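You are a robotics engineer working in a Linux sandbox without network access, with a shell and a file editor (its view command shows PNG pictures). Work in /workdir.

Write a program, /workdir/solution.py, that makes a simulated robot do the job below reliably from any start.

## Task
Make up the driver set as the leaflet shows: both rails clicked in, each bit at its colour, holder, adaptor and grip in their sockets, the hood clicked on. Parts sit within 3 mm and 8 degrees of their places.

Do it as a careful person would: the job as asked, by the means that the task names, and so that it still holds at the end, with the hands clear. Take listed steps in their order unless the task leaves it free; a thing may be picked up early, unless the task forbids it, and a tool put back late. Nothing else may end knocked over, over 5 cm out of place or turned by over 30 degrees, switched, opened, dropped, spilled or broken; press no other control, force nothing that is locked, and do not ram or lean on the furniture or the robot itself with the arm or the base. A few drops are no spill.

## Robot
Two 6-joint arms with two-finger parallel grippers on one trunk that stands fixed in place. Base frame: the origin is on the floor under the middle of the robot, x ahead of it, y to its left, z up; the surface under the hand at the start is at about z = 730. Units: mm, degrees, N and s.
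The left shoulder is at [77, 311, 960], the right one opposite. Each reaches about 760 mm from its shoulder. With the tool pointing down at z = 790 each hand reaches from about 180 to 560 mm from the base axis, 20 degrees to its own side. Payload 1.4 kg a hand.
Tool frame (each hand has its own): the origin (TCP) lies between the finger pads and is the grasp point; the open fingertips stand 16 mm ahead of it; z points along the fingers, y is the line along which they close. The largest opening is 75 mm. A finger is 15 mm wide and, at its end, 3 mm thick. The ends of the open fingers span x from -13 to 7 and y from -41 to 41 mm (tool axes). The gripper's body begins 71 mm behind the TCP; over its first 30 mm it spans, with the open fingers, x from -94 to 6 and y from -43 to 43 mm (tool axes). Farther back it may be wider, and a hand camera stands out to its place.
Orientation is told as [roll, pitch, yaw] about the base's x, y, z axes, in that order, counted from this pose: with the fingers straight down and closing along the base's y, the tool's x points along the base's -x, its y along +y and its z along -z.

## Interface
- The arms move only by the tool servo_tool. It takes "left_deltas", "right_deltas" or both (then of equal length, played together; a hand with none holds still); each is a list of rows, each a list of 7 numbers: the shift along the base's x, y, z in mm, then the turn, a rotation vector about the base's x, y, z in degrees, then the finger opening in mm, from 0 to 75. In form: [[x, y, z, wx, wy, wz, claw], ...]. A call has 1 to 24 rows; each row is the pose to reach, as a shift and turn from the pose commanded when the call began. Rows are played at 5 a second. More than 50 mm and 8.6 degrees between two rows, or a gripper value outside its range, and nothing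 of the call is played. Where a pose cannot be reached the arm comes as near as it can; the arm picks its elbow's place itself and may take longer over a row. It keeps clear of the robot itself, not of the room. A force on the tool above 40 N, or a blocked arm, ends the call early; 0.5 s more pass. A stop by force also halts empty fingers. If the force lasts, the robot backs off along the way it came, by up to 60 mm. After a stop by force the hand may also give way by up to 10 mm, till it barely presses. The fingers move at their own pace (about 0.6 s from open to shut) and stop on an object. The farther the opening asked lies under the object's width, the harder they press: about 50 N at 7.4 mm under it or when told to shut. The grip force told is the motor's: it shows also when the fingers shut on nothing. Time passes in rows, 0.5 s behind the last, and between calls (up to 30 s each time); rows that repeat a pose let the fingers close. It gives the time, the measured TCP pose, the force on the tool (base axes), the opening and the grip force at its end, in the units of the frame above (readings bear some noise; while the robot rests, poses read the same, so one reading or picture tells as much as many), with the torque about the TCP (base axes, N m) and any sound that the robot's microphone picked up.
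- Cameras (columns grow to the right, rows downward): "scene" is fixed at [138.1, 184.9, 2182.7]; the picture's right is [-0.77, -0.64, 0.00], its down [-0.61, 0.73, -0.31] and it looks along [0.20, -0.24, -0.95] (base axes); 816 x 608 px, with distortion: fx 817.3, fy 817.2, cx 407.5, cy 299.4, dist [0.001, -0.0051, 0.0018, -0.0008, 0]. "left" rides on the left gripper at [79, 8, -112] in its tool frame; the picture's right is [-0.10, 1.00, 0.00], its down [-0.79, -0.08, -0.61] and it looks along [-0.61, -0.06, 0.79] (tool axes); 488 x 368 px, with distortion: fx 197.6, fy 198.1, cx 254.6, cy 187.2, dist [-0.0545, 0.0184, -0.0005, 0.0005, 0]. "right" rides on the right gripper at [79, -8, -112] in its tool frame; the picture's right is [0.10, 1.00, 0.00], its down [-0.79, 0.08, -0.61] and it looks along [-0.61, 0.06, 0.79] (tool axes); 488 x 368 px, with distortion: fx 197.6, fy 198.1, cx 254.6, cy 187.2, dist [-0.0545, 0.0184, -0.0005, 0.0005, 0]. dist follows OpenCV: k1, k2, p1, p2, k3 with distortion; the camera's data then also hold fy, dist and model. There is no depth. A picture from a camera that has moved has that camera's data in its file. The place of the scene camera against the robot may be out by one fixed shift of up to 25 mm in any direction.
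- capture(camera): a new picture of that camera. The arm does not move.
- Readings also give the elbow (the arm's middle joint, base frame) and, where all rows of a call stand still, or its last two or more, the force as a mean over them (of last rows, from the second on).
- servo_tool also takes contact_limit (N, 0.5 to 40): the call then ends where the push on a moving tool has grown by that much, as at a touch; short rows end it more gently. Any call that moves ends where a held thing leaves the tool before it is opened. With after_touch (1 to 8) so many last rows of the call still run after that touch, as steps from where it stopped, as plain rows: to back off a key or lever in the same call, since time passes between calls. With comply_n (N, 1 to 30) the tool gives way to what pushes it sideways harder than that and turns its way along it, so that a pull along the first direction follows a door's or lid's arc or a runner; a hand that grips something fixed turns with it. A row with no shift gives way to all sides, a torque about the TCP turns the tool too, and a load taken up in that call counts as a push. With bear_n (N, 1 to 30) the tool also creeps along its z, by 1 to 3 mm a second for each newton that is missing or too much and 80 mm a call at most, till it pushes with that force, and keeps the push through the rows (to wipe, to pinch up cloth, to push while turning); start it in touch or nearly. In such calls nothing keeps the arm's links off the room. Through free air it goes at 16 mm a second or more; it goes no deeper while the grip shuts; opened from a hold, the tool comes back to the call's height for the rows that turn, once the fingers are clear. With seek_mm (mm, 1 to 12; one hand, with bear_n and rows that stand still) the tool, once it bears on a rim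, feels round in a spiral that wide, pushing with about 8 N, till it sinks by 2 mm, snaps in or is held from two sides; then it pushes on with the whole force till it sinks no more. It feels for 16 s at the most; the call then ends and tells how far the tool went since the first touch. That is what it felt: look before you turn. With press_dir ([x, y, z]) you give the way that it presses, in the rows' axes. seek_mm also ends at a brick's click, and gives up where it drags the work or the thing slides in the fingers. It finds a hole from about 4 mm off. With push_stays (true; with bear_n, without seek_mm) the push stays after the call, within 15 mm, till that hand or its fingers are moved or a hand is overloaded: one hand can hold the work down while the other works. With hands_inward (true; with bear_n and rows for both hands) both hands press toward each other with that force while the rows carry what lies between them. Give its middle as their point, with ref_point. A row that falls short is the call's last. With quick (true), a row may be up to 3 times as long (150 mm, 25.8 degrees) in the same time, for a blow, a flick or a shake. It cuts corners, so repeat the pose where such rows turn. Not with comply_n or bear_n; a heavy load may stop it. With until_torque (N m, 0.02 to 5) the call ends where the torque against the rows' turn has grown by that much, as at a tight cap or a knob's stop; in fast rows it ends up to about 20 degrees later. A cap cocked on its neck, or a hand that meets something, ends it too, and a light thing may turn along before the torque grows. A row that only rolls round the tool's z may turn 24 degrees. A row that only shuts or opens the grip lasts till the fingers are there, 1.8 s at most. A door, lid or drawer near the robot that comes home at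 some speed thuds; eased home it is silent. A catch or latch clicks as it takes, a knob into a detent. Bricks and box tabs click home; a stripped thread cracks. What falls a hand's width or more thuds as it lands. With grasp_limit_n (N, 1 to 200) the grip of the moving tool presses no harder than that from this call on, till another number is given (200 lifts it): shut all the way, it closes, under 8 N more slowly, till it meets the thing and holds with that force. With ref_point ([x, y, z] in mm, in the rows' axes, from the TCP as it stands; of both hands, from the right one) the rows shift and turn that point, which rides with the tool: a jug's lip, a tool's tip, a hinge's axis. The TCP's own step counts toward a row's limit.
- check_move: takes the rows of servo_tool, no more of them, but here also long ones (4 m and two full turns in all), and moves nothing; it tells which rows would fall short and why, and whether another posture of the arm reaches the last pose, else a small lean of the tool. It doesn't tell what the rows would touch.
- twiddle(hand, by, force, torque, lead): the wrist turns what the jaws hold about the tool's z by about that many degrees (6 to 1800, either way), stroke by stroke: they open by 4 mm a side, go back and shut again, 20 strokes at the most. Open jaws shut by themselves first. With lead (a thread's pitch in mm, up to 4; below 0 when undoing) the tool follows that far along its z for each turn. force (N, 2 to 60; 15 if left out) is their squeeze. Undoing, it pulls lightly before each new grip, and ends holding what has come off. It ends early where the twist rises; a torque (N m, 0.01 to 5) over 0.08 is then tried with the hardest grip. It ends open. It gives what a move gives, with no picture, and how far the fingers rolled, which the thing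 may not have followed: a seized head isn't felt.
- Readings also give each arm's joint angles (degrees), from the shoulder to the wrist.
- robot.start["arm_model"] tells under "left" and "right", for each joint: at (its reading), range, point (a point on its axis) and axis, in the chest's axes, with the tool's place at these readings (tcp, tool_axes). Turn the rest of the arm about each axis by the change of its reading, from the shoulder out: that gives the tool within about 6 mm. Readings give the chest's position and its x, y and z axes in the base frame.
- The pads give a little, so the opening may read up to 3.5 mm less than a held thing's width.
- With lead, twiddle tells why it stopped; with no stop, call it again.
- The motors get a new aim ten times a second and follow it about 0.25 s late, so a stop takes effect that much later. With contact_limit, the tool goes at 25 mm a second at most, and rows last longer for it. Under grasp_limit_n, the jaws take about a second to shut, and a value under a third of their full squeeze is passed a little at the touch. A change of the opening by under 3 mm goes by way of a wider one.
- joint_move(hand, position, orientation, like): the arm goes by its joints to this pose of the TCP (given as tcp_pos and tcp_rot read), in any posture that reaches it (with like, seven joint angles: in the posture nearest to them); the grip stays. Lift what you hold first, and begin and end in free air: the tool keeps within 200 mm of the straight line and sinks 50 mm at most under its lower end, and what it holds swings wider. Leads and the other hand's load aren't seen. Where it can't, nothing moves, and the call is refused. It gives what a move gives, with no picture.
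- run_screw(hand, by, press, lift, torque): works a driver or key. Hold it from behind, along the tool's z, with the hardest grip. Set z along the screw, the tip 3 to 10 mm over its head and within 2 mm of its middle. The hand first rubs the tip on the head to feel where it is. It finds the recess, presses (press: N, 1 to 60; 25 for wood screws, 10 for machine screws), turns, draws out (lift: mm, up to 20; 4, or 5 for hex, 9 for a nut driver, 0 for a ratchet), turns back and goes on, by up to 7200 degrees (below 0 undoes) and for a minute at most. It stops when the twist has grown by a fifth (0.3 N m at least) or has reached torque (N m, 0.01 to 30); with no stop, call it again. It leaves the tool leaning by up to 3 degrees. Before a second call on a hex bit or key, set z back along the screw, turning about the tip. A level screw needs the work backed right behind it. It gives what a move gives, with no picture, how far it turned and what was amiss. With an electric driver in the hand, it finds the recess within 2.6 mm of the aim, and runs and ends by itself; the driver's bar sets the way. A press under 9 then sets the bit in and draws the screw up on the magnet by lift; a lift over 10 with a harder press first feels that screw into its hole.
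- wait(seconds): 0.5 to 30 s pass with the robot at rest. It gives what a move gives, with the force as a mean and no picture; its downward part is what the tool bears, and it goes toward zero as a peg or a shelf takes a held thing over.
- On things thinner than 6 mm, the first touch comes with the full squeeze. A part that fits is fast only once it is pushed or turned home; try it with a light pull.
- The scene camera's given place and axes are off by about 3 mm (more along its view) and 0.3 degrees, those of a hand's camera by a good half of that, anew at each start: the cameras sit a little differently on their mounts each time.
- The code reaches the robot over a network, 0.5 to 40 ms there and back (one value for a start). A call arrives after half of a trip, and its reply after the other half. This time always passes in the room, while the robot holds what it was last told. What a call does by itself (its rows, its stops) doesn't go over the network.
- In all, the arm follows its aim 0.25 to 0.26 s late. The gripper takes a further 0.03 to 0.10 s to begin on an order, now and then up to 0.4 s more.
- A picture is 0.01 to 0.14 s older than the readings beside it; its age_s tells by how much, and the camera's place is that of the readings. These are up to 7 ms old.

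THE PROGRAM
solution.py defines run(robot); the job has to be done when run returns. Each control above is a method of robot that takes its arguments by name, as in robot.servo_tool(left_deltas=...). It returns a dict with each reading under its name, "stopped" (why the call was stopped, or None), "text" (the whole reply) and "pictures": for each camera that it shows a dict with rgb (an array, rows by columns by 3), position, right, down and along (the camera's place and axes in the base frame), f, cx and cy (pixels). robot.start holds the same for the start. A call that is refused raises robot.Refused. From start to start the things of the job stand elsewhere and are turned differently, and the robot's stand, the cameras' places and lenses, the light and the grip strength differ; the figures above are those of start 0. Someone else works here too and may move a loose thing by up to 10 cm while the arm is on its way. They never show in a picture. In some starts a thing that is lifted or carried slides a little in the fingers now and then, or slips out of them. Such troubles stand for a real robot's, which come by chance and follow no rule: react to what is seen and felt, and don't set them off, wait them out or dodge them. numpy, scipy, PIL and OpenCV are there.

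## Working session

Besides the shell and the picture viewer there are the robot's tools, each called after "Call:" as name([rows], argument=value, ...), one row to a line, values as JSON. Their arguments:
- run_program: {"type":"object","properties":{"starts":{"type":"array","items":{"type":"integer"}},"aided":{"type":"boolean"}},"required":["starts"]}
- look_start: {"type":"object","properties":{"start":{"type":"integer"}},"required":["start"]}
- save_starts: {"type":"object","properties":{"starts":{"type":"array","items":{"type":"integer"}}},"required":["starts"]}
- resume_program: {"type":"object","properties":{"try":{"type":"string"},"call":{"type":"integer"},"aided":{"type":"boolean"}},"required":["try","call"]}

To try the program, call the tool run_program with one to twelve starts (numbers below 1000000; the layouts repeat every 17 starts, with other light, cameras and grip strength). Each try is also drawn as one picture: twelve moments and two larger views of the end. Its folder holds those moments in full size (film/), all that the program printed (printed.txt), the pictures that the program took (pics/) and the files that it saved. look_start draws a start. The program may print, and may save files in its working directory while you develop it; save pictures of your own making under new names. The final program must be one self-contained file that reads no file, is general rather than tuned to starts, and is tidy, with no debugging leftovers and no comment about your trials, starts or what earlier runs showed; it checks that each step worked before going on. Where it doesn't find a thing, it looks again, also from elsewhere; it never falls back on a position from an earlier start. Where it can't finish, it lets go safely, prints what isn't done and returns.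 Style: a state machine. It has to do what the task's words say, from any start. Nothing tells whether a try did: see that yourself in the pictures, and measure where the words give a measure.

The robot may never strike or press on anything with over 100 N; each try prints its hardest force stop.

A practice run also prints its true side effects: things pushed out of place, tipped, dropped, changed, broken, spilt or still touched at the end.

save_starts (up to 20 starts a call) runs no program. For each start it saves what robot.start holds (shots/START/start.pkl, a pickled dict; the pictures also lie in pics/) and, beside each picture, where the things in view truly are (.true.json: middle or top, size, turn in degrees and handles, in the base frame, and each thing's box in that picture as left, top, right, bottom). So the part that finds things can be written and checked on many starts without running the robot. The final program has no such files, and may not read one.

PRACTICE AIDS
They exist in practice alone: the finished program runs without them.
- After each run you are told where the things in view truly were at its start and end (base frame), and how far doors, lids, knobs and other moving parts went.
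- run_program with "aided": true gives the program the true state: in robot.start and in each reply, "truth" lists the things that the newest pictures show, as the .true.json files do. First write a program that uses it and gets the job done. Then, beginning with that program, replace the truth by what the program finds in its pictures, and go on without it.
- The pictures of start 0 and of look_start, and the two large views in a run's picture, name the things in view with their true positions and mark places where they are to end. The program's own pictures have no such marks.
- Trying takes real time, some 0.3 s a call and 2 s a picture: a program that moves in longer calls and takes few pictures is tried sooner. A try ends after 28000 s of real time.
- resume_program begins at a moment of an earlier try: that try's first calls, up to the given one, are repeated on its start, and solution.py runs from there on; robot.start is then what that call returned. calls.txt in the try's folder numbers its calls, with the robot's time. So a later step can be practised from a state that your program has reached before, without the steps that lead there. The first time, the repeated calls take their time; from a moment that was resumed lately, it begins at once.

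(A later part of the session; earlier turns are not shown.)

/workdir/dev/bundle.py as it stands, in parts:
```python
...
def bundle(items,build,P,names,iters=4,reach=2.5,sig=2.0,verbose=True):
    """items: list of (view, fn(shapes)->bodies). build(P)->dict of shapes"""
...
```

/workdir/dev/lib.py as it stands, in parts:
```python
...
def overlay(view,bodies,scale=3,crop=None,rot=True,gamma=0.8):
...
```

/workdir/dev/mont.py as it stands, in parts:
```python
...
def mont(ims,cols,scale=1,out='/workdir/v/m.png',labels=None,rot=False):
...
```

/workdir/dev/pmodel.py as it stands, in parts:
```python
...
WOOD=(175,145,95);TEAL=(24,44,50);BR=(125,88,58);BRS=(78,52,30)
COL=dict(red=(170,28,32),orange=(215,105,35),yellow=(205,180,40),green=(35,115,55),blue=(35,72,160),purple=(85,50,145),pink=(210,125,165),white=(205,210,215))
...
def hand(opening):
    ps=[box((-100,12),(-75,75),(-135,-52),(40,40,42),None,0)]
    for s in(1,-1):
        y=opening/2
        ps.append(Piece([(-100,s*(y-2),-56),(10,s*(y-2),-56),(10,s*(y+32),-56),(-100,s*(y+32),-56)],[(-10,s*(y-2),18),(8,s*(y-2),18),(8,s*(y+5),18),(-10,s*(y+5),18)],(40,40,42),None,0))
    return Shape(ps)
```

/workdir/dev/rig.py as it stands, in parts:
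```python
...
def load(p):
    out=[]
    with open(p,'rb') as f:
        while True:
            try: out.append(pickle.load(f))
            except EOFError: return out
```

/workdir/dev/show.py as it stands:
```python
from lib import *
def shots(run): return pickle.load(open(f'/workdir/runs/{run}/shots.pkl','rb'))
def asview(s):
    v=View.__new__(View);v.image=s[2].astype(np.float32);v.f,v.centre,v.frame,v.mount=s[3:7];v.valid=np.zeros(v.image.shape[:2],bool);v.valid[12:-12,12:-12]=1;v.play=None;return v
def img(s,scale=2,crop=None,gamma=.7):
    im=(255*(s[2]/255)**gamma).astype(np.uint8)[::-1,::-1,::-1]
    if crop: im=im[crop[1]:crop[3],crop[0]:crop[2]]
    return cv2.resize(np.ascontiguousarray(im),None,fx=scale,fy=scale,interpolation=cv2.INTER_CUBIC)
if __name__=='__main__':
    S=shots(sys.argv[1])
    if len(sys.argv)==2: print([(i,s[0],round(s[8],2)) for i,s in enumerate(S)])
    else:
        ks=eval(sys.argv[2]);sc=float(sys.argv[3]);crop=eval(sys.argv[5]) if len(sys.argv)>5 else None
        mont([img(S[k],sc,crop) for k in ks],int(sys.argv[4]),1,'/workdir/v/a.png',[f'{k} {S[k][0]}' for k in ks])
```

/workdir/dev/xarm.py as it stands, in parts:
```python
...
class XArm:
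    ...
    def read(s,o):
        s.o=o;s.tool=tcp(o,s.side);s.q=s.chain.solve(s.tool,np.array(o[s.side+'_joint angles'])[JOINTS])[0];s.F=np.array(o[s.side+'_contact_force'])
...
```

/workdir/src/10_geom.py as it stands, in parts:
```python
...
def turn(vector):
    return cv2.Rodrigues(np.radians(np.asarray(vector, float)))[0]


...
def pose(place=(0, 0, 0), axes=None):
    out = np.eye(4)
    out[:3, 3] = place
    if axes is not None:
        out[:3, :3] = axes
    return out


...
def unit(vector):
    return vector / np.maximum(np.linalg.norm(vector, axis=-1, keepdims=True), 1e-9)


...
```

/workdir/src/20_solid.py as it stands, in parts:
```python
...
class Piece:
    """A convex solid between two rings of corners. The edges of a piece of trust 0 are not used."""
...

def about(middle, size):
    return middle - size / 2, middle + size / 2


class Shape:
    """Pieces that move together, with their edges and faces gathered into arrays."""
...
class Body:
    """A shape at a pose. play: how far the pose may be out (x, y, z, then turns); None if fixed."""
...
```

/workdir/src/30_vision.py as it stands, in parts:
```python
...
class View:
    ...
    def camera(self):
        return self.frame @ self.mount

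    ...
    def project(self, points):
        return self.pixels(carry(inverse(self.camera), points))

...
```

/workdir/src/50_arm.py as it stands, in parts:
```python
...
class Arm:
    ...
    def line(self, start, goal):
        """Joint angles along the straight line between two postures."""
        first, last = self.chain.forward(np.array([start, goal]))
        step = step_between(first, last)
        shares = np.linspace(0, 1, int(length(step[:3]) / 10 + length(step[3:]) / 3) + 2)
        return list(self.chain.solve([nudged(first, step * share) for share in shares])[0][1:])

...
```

View /workdir/v/b.png

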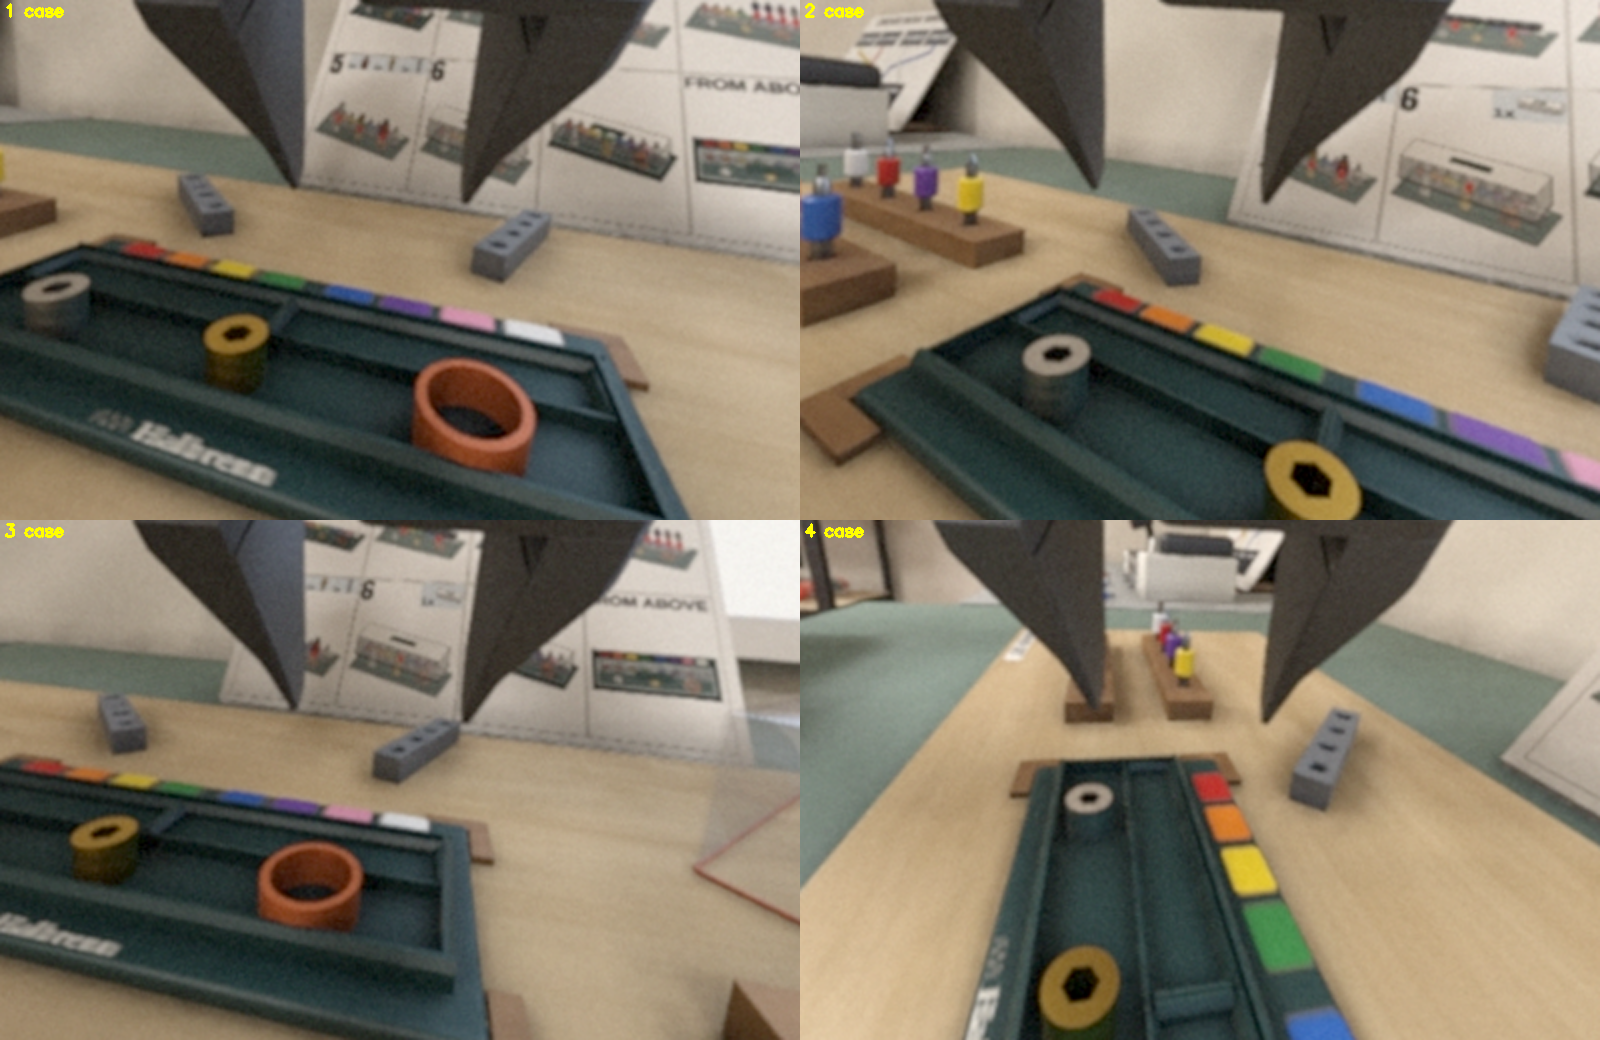

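View /workdir/v/a.png

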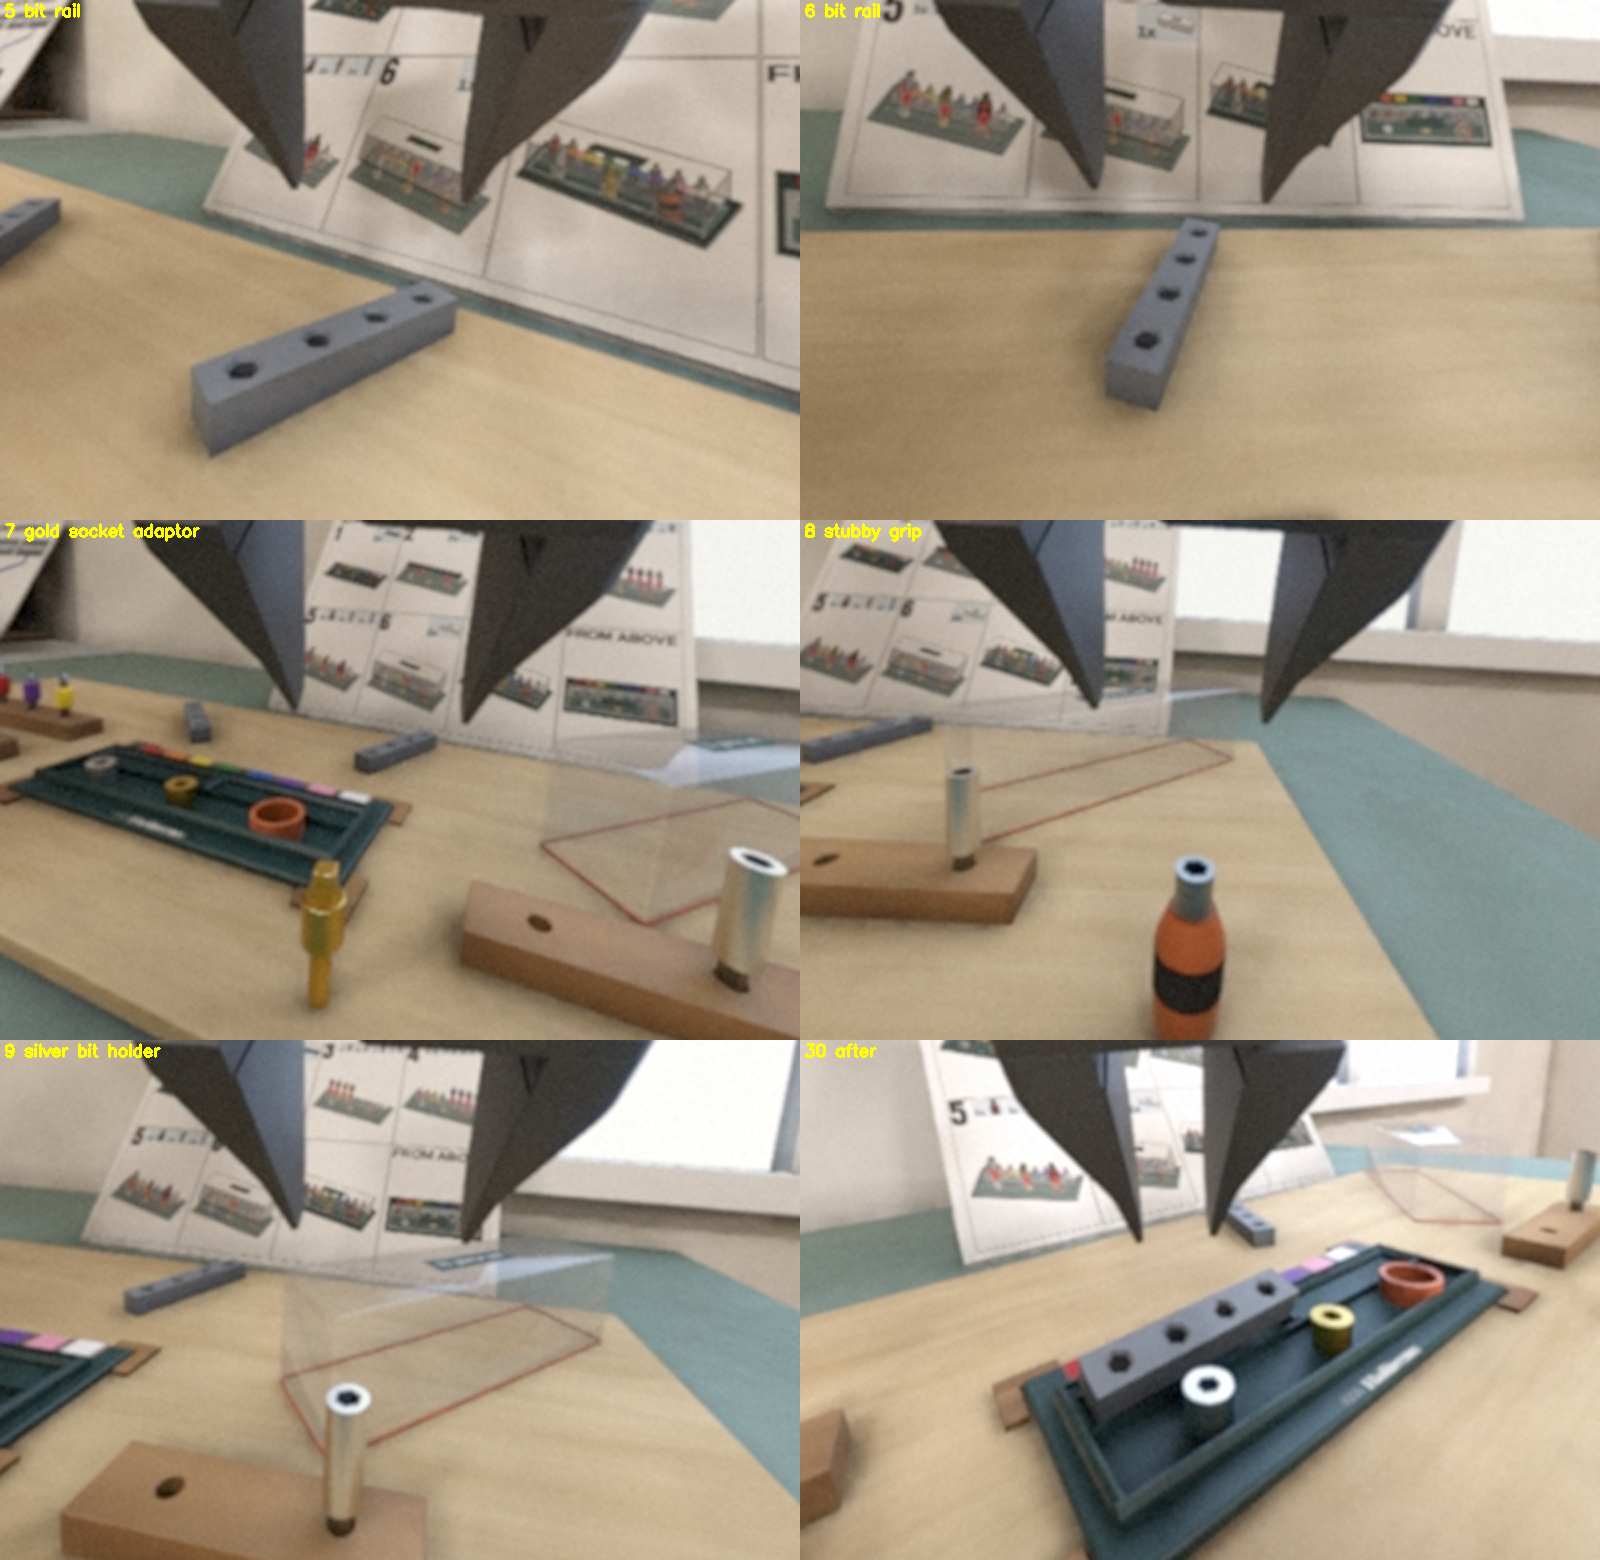

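```bash
cd /workdir; cat > dev/t8.py <<'EOF'
from show import *
S=shots('007_start11');c=np.array([470,20,740.])
def top(v,z,x=(-45,45),y=(-110,110),k=7):
    X,Y=np.meshgrid(np.arange(x[1],x[0],-1/k),np.arange(y[1],y[0],-1/k),indexing='ij')
    P=np.dstack([X,Y,np.full(X.shape,z)])+c;px=v.project(P).astype(np.float32)
    im=cv2.remap(v.image,px[...,0],px[...,1],cv2.INTER_CUBIC).clip(0,255);im=(255*np.clip(im/120,0,1)**.7).astype(np.uint8)[:,:,::-1].copy()
    for yy in range(-100,101,10): cv2.line(im,(int((y[1]-yy)*k),0),(int((y[1]-yy)*k),8 if yy%50 else 20),(0,255,255),1)
    for xx in range(-40,41,10): cv2.line(im,(0,int((x[1]-xx)*k)),(8 if xx else 20,int((x[1]-xx)*k)),(0,255,255),1)
    return im
mont([top(asview(S[k]),float(sys.argv[1]),x=(-38,30)) for k in eval(sys.argv[2])],1,1,'/workdir/v/a.png')
EOF
python3 dev/t8.py 11 "[4,2,1]"
```

```text
(no output)
```

View /workdir/v/a.png

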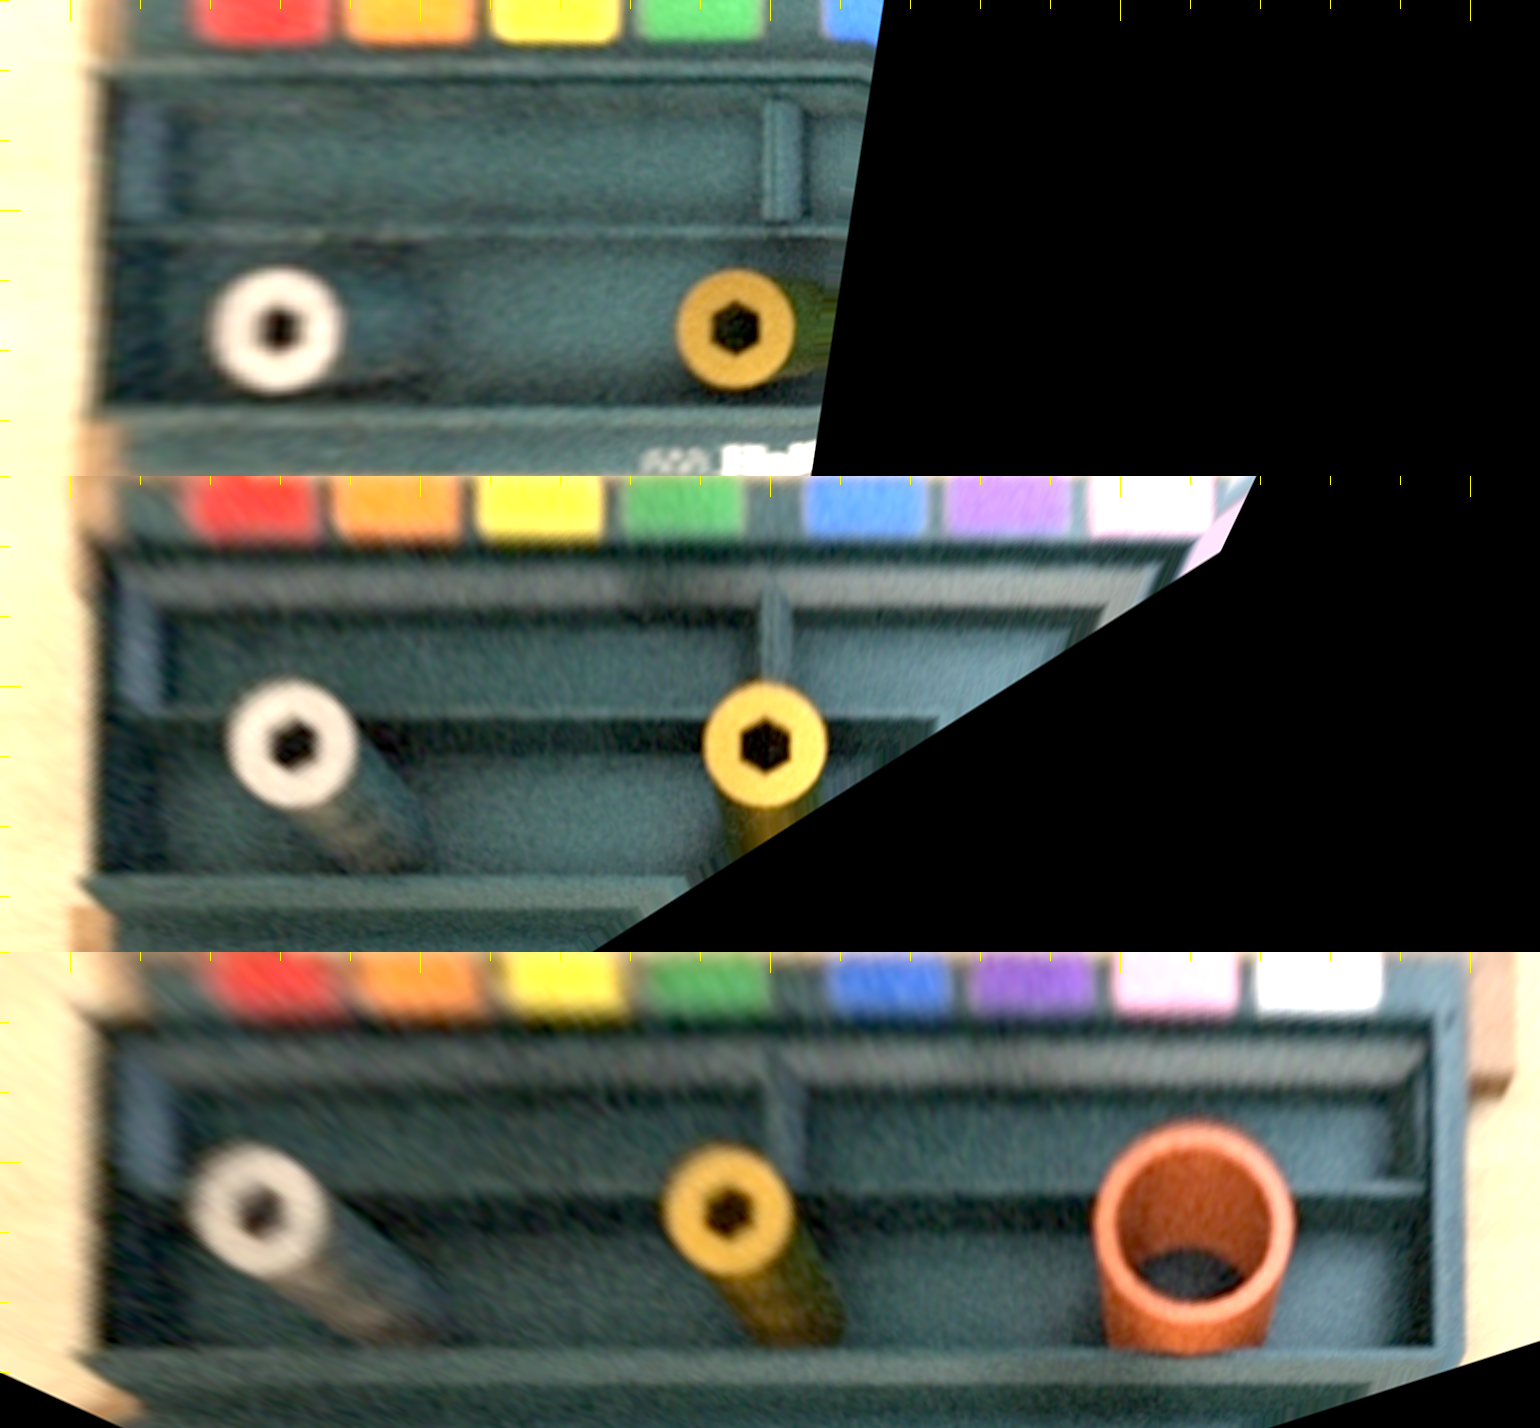

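```bash
cd /workdir; python3 dev/show.py 007_start11 "[10,11,12,14,18,23]" 1.6 2 "(10,60,510,380)"
```

```text
(no output)
```

View /workdir/v/a.png

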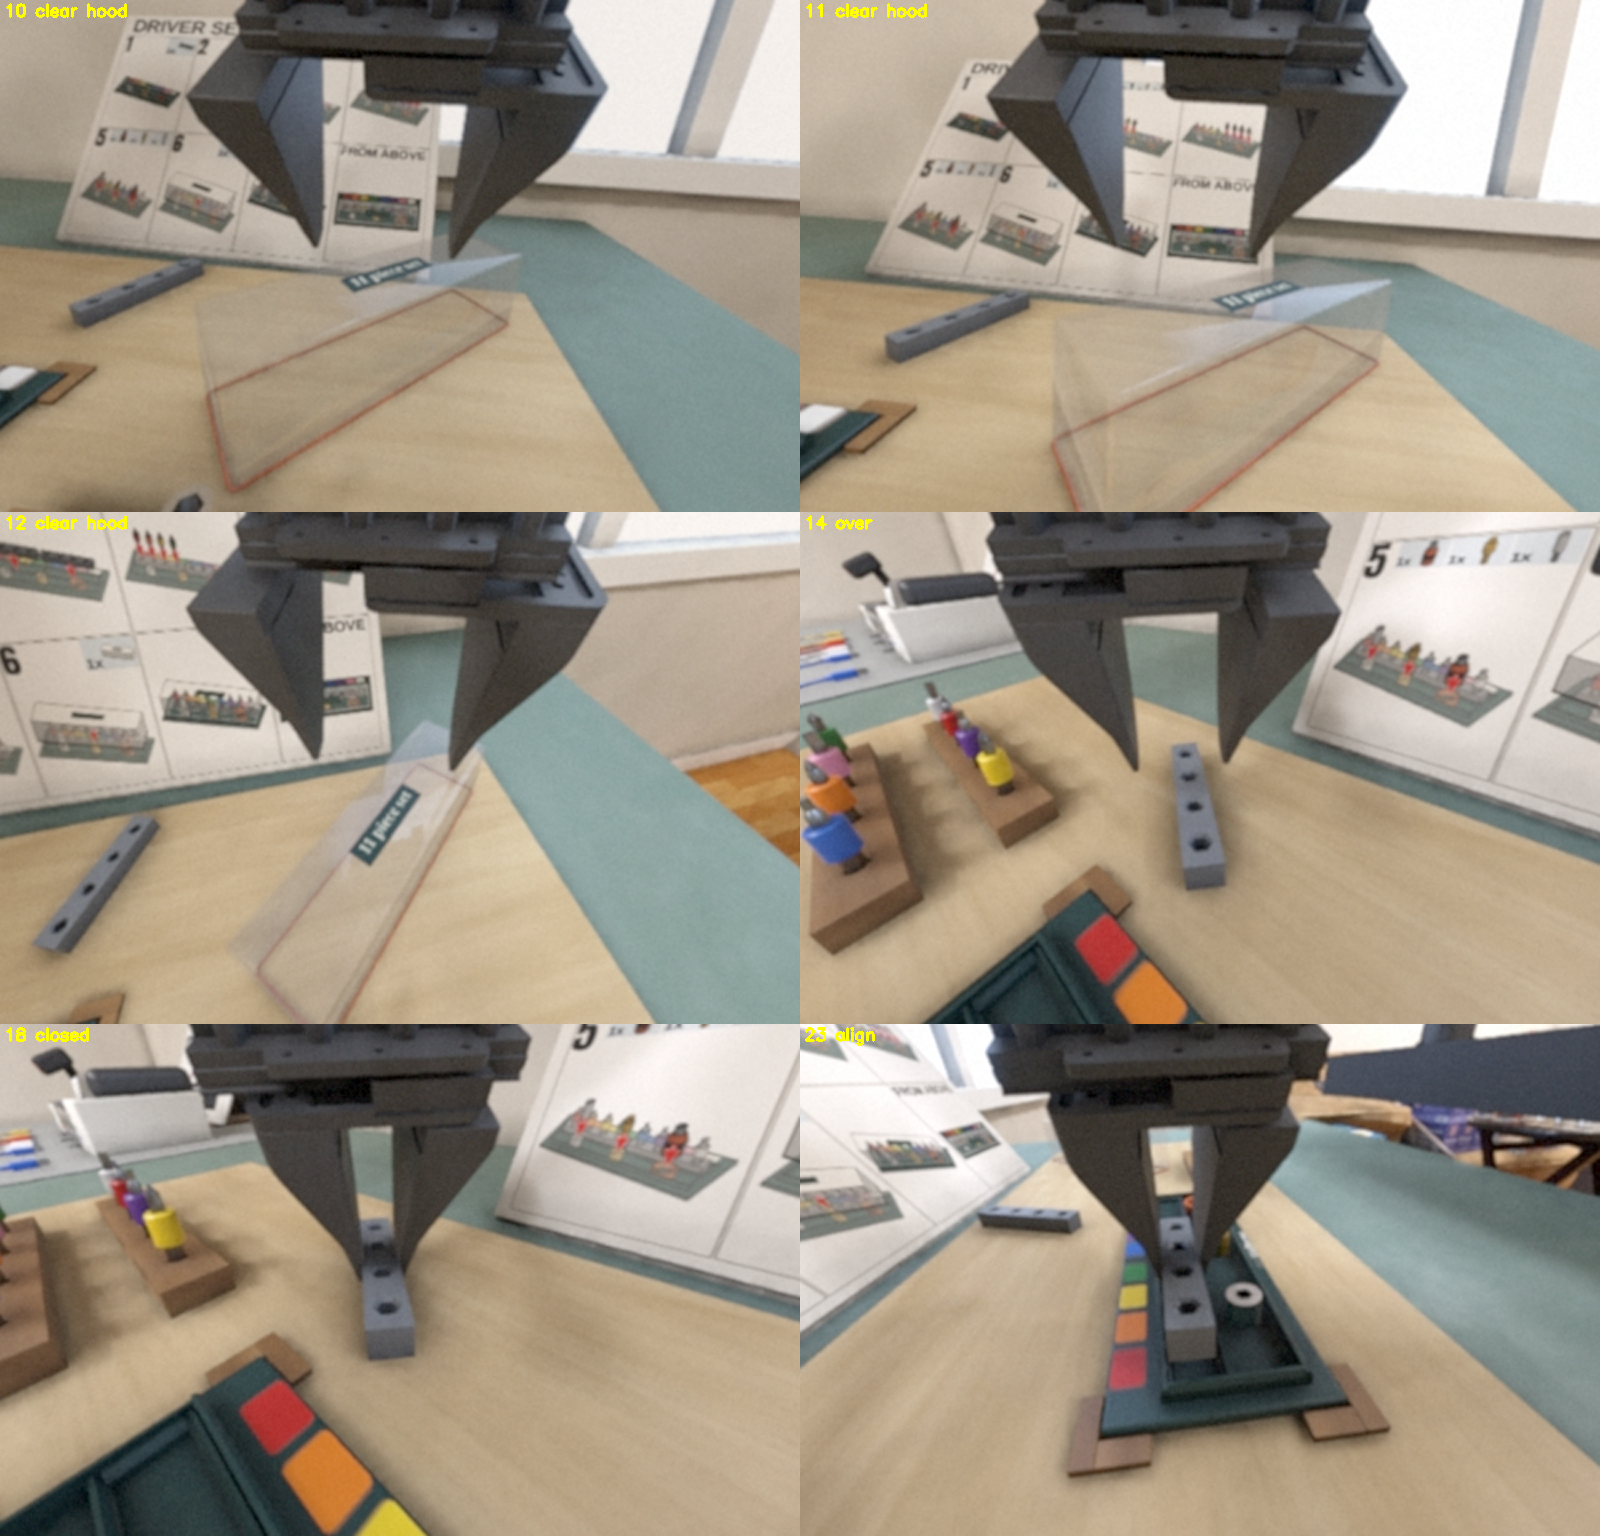

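```bash
cd /workdir; python3 - <<'EOF'
s=open('src/20_solid.py').read()
s=s.replace('''def about(middle''','''def hexagon(flats, z, colour, side=None, at=(0, 0), trust=1.0):
    """An upright hexagonal prism with two of its corners on the x axis."""
    angles = np.arange(6) * np.pi / 3
    ring = np.c_[np.cos(angles), np.sin(angles)] * flats / np.sqrt(3) + at
    return Piece(np.c_[ring, [z[0]] * 6], np.c_[ring, [z[1]] * 6], colour, side, trust)


def about(middle''')
open('src/20_solid.py','w').write(s)
EOF
cat > dev/t9.py <<'EOF'
from show import *
S=shots('007_start11');c=np.array([470,20,740.])
def side(v,p,k=8,w=16,h=(-4,60)):
    d=np.array(p,float)-v.camera[:3,3];d[2]=0;d=unit(d);r=np.cross(d,EZ)
    Z,U=np.meshgrid(np.arange(h[1],h[0],-1/k),np.arange(-w,w,1/k),indexing='ij')
    P=np.array(p)+U[...,None]*r+Z[...,None]*EZ;px=v.project(P).astype(np.float32)
    im=cv2.remap(v.image,px[...,0],px[...,1],cv2.INTER_CUBIC).clip(0,255).astype(np.uint8)[:,:,::-1].copy()
    for z in range(0,60,5): cv2.line(im,(0,int((h[1]-z)*k)),(8 if z%10 else 20,int((h[1]-z)*k)),(0,255,255),1)
    for u in range(-15,16,5): cv2.line(im,(int((u+w)*k),0),(int((u+w)*k),10),(0,255,255),1)
    return im
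mont([side(asview(S[k]),p) for k,p in ((7,(391,-97,740)),(8,(389,-304,740)),(9,(435,-215,740)),(7,(435,-215,740)),(2,(510,200,740)),(18,(510,200,740)))],6,1,'/workdir/v/a.png')
v=asview(S[8])
for n,k,p in (('railtop',5,(593+11*.927*2,-62-22*.375,754)),('railside',5,(590,-69.4,747)),('wood',5,(560,-100,740)),('label',12,(556+27*.67,-258-27*.74,800)),('grip',8,(380,-304,772)),('band',8,(379,-304,760)),('neck',8,(384,-304,785)),('adshank',7,(388,-97,750)),('adbody',7,(385,-97,768)),('holder',9,(430,-215,775)),('hshank',9,(432,-215,757))):
    v=asview(S[k]);print(n,v.read(v.project(np.array([[p]])))[0,0])
EOF
python3 dev/t9.py
```

```text
railtop [89.05 92.05 99.35]
railside [65.59 62.06 59.59]
wood [190.06 165.32 121.38]
label [54.88 66.89 71.62]
grip [126.4   48.4   20.44]
band [15.44 13.44 11.88]
neck [37.81 42.94 41.05]
adshank [99.88 61.06  9.25]
adbody [61.59 51.8  12.5 ]
holder [132.27 111.45  80.95]
hshank [47.96 34.59 18.45]
```

View /workdir/v/a.png

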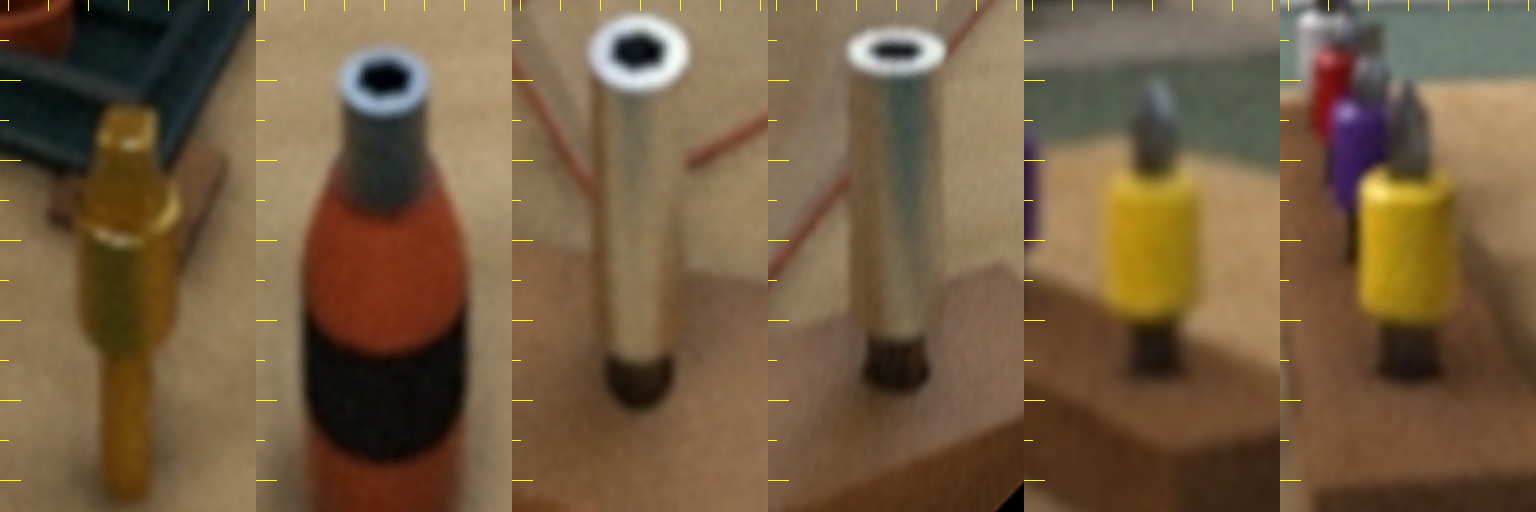

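```bash
cd /workdir; cat > dev/t10.py <<'EOF'
from show import *
from bundle import bundle
import pmodel
from pmodel import WOOD,TEAL,BR,BRS,COL
P=dict(pickle.load(open('/workdir/v/P.pkl','rb')))
P.update(lx0=-31.5,lx1=21.5,lyy=97.5,lt=2.,lz=12.,wx0=-3.3,wx1=-1.3,wz=10.5,wy=91.3,rlen=88.,rwid=16.,rhi=14.,rhol=6.8,rp=22.,hl=200.,hw=58.,ht=2.,hr=1.5,labl=66.,labw=16.,labz=60.,
  a0=20.,a1=35.,ad=12.6,asq=6.35,ash=6.4,g0=10.,g1=23.,g2=28.,g3=38.,gD=20.,gD3=13.,gn=11.,gtop=50.,gho=6.5,h0=20.,hd=11.5,htop=54.,hho=6.5,cc=1.,hole=6.8,c1=38.,c0=22.)
def build(P):
    g=type('o',(),P);S={}
    ps=[box((-100,180),(-400,400),(-10,0),WOOD,(120,90,50),0.5)]
    for a in(1,-1):
        for b in (1,-1):
            ps+=[box(sorted((a*g.cbx,a*(g.cbx-g.cbl))),sorted((b*g.cby,b*(g.cby-g.cbw))),(0,g.cbh),BR,BRS),box(sorted((a*g.cbx,a*(g.cbx-g.cbw))),sorted((b*g.cby,b*(g.cby-g.cbl))),(0,g.cbh),BR,BRS)]
    for x in(-20,40): ps.append(box(about(x,g.rw),about(g.ry,g.rl),(0,g.rh),BR,BRS))
    ps.append(box(about(-35,g.stw),about(g.sty,g.stl),(0,g.sth),BR,BRS));ps.append(rod(g.rhole,(g.sth,g.sth+.05),(30,20,12),None,(-35,-180)))
    ps.append(box(about(g.lx,g.lw),about(g.ly,g.ll),(0,.05),(205,200,190)))
    for (x,y),c in zip([(40,260),(-20,220),(40,180),(-20,300),(-20,180),(40,220),(-20,260),(40,300)],COL.values()):
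        ps+=[rod(g.shank,(0,g.c0),(55,45,35),None,(x,y),0.3),rod(g.cd,(g.c0,g.c1),c,None,(x,y)),rod(g.shank,(g.c1,48),(95,90,85),None,(x,y),0.1)]
    ps+=[rod(6.6,(0,g.h0),(50,36,20),None,(-35,-235),.5),rod(g.hd,(g.h0,g.htop),(225,228,232),(125,105,78),(-35,-235)),rod(g.hho,(g.htop,g.htop+.05),(20,22,28),None,(-35,-235))]
    S['board']=Shape(ps)
    ps=[box(about(0,g.cw),about(0,g.cl),(0,g.plate),TEAL,(12,24,26))]
    ys=[g.p1+g.pitch*k for k in (3,2,1,0)];ys+=[-y for y in ys[::-1]]
    for y,c in zip(ys,COL.values()): ps.append(box(about(g.px,g.pw),about(y,g.pl),(g.plate,g.plate+.05),c))
    for y,c,s,h in ((g.s1,(170,170,170),(35,50,52),g.sh),(g.s2,(160,135,45),(35,42,20),g.sh2)):
        ps+=[rod(g.sd,(g.plate,h-1),s,s,(g.sx,y),0),rod(g.sd,(h-1,h),c,s,(g.sx,y)),hexagon(g.hole,(h,h+.05),(15,16,16),None,(g.sx,y))]
    ps+=[rod(g.gd,(g.plate,g.gh-2),(190,90,55),(120,50,28),(g.sx,g.s3),.3),rod(g.gd,(g.gh-2,g.gh),(190,90,55),(120,50,28),(g.sx,g.s3)),rod(g.gi,(g.gh,g.gh+.05),(95,38,20),None,(g.sx,g.s3))]
    T,D=(30,52,57),(12,24,26)
    ps+=[box((g.lx0,g.lx0+g.lt),(-g.lyy,g.lyy),(g.plate,g.lz),T,D),box((g.lx1-g.lt,g.lx1),(-g.lyy,g.lyy),(g.plate,g.lz),T,D),box((g.lx0,g.lx1),(g.lyy-g.lt,g.lyy),(g.plate,g.lz),T,D),box((g.lx0,g.lx1),(-g.lyy,g.lt-g.lyy),(g.plate,g.lz),T,D),box((g.wx0,g.wx1),(-g.wy-2,g.wy+2),(g.plate,g.wz),T,D)]
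    S['case']=Shape(ps)
    S['rail']=Shape([box(about(0,g.rlen),about(0,g.rwid),(0,g.rhi),(95,98,108),(66,64,66))]+[hexagon(g.rhol,(g.rhi,g.rhi+.05),(25,25,27),None,((k-1.5)*g.rp,0)) for k in range(4)])
    R=(150,70,50);l,w=g.hl/2,g.hw/2
    S['hood']=Shape([box((-l,l),(-w,g.ht-w),(0,g.hr),R),box((-l,l),(w-g.ht,w),(0,g.hr),R),box((-l,g.ht-l),(-w,w),(0,g.hr),R),box((l-g.ht,l),(-w,w),(0,g.hr),R),box(about(0,g.labl),about(0,g.labw),(g.labz,g.labz+.05),(45,62,68))])
    S['adaptor']=Shape([rod(g.ash,(0,g.a0),(110,68,12)),rod(g.ad,(g.a0,g.a1),(120,85,22),(95,68,14)),rod(7.2,(g.a1,45),(135,95,30),(110,75,18),trust=.4)])
    O=(135,52,24)
    S['grip']=Shape([rod((17,g.gD),(0,5),O),rod(g.gD,(5,g.g0),O),rod(g.gD,(g.g0,g.g1),(18,16,15)),rod(g.gD,(g.g1,g.g2),O),rod((g.gD,g.gD3),(g.g2,g.g3),O),rod(g.gn,(g.g3,g.gtop),(150,165,185),(55,60,58)),rod(g.gho,(g.gtop,g.gtop+.05),(15,18,24))])
    return S
if __name__=='__main__':
    SS=shots('007_start11');c=np.array([470,20,740.]);items=[]
    W={'rail':pose((593,-62,740),turn(EZ*-22)),'hood':pose((556,-258,740),turn(EZ*-48)),'adaptor':pose((391,-97,740)),'grip':pose((389,-304,740))}
    for k in list(range(13))+[13,14,20,30]:
        v=asview(SS[k]);v.play=[2,2,2,1,1,1]
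        def mk(S,v=v,k=k):
            if not hasattr(v,'bs'):
                v.bs=[Body(S['board'],pose(c)),Body(S['case'],pose(c),[.2,.2,.01,.01,.01,.1])]+[Body(S[n],f,[.4,.4,.01,.01,.01,.4]) for n,f in W.items()]+[Body(pmodel.hand(SS[k][7]),np.eye(4),on_hand=True,used=False)]
                v.pri={b:b.frame for b in v.bs};v.pri[v]=v.frame
            for b,n in zip(v.bs,['board','case']+list(W)): b.shape=S[n]
            return v.bs
        items.append((v,mk))
    names=[n for n in P if n not in('cbl','cbw','stl','sty','sthy','lx','ly','lw','ll','rl','ry','cc','asq','wy','lt','wx1','ht')]
    P=bundle(items,build,P,names,iters=5,reach=2.5,sig=1.5)
    pickle.dump(P,open('/workdir/v/P2.pkl','wb'))
    S=build(P);mont([overlay(items[k][0],items[k][1](S),2,(60,12,460,272)) for k in (1,4,5,7,8,12)],2,1,'/workdir/v/a.png')
EOF
time python3 dev/t10.py
```

```text
0 match 0.849 res 0.319 maxstep 1.94
1 match 0.854 res 0.236 maxstep 2.14
2 match 0.857 res 0.229 maxstep 1.01
3 match 0.856 res 0.224 maxstep 0.34
4 match 0.853 res 0.222 maxstep 0.19
plate=5.27, px=33.83, pw=13.70, pl=17.96, p1=13.53, pitch=22.22, sx=-16.33, s1=60.08, s2=-0.04, s3=-60.22, sd=15.51, sh=18.52, sh2=18.32, hole=6.38, gd=25.87, gi=20.77, gh=17.11, cbx=49.88, cby=112.84, cbh=2.75, rw=27.88, rh=13.24, rhole=7.89, stw=28.28, sth=13.34, cw=81.30, cl=207.27, c0=22.46, c1=37.43, cd=11.64, shank=6.78, lx0=-31.36, lx1=21.94, lyy=97.15, lz=11.47, wx0=-3.54, wz=10.33, rlen=87.86, rwid=16.03, rhi=13.58, rhol=7.26, rp=22.13, hl=202.04(0.2), hw=59.40, hr=1.30, labl=60.39(0.3), labw=15.72, labz=60.05, a0=21.42(0.2), a1=34.36(0.2), ad=12.46, ash=6.77, g0=13.43(0.2), g1=24.86(0.3), g2=28.14(0.4), g3=37.46(0.3), gD=20.40, gD3=13.65(0.3), gn=11.35(0.2), gtop=49.59(0.2), gho=6.07(0.2), h0=21.27, hd=12.06, htop=53.67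, hho=6.59
real	0m22.048s
user	0m32.720s
sys	0m0.873s
```

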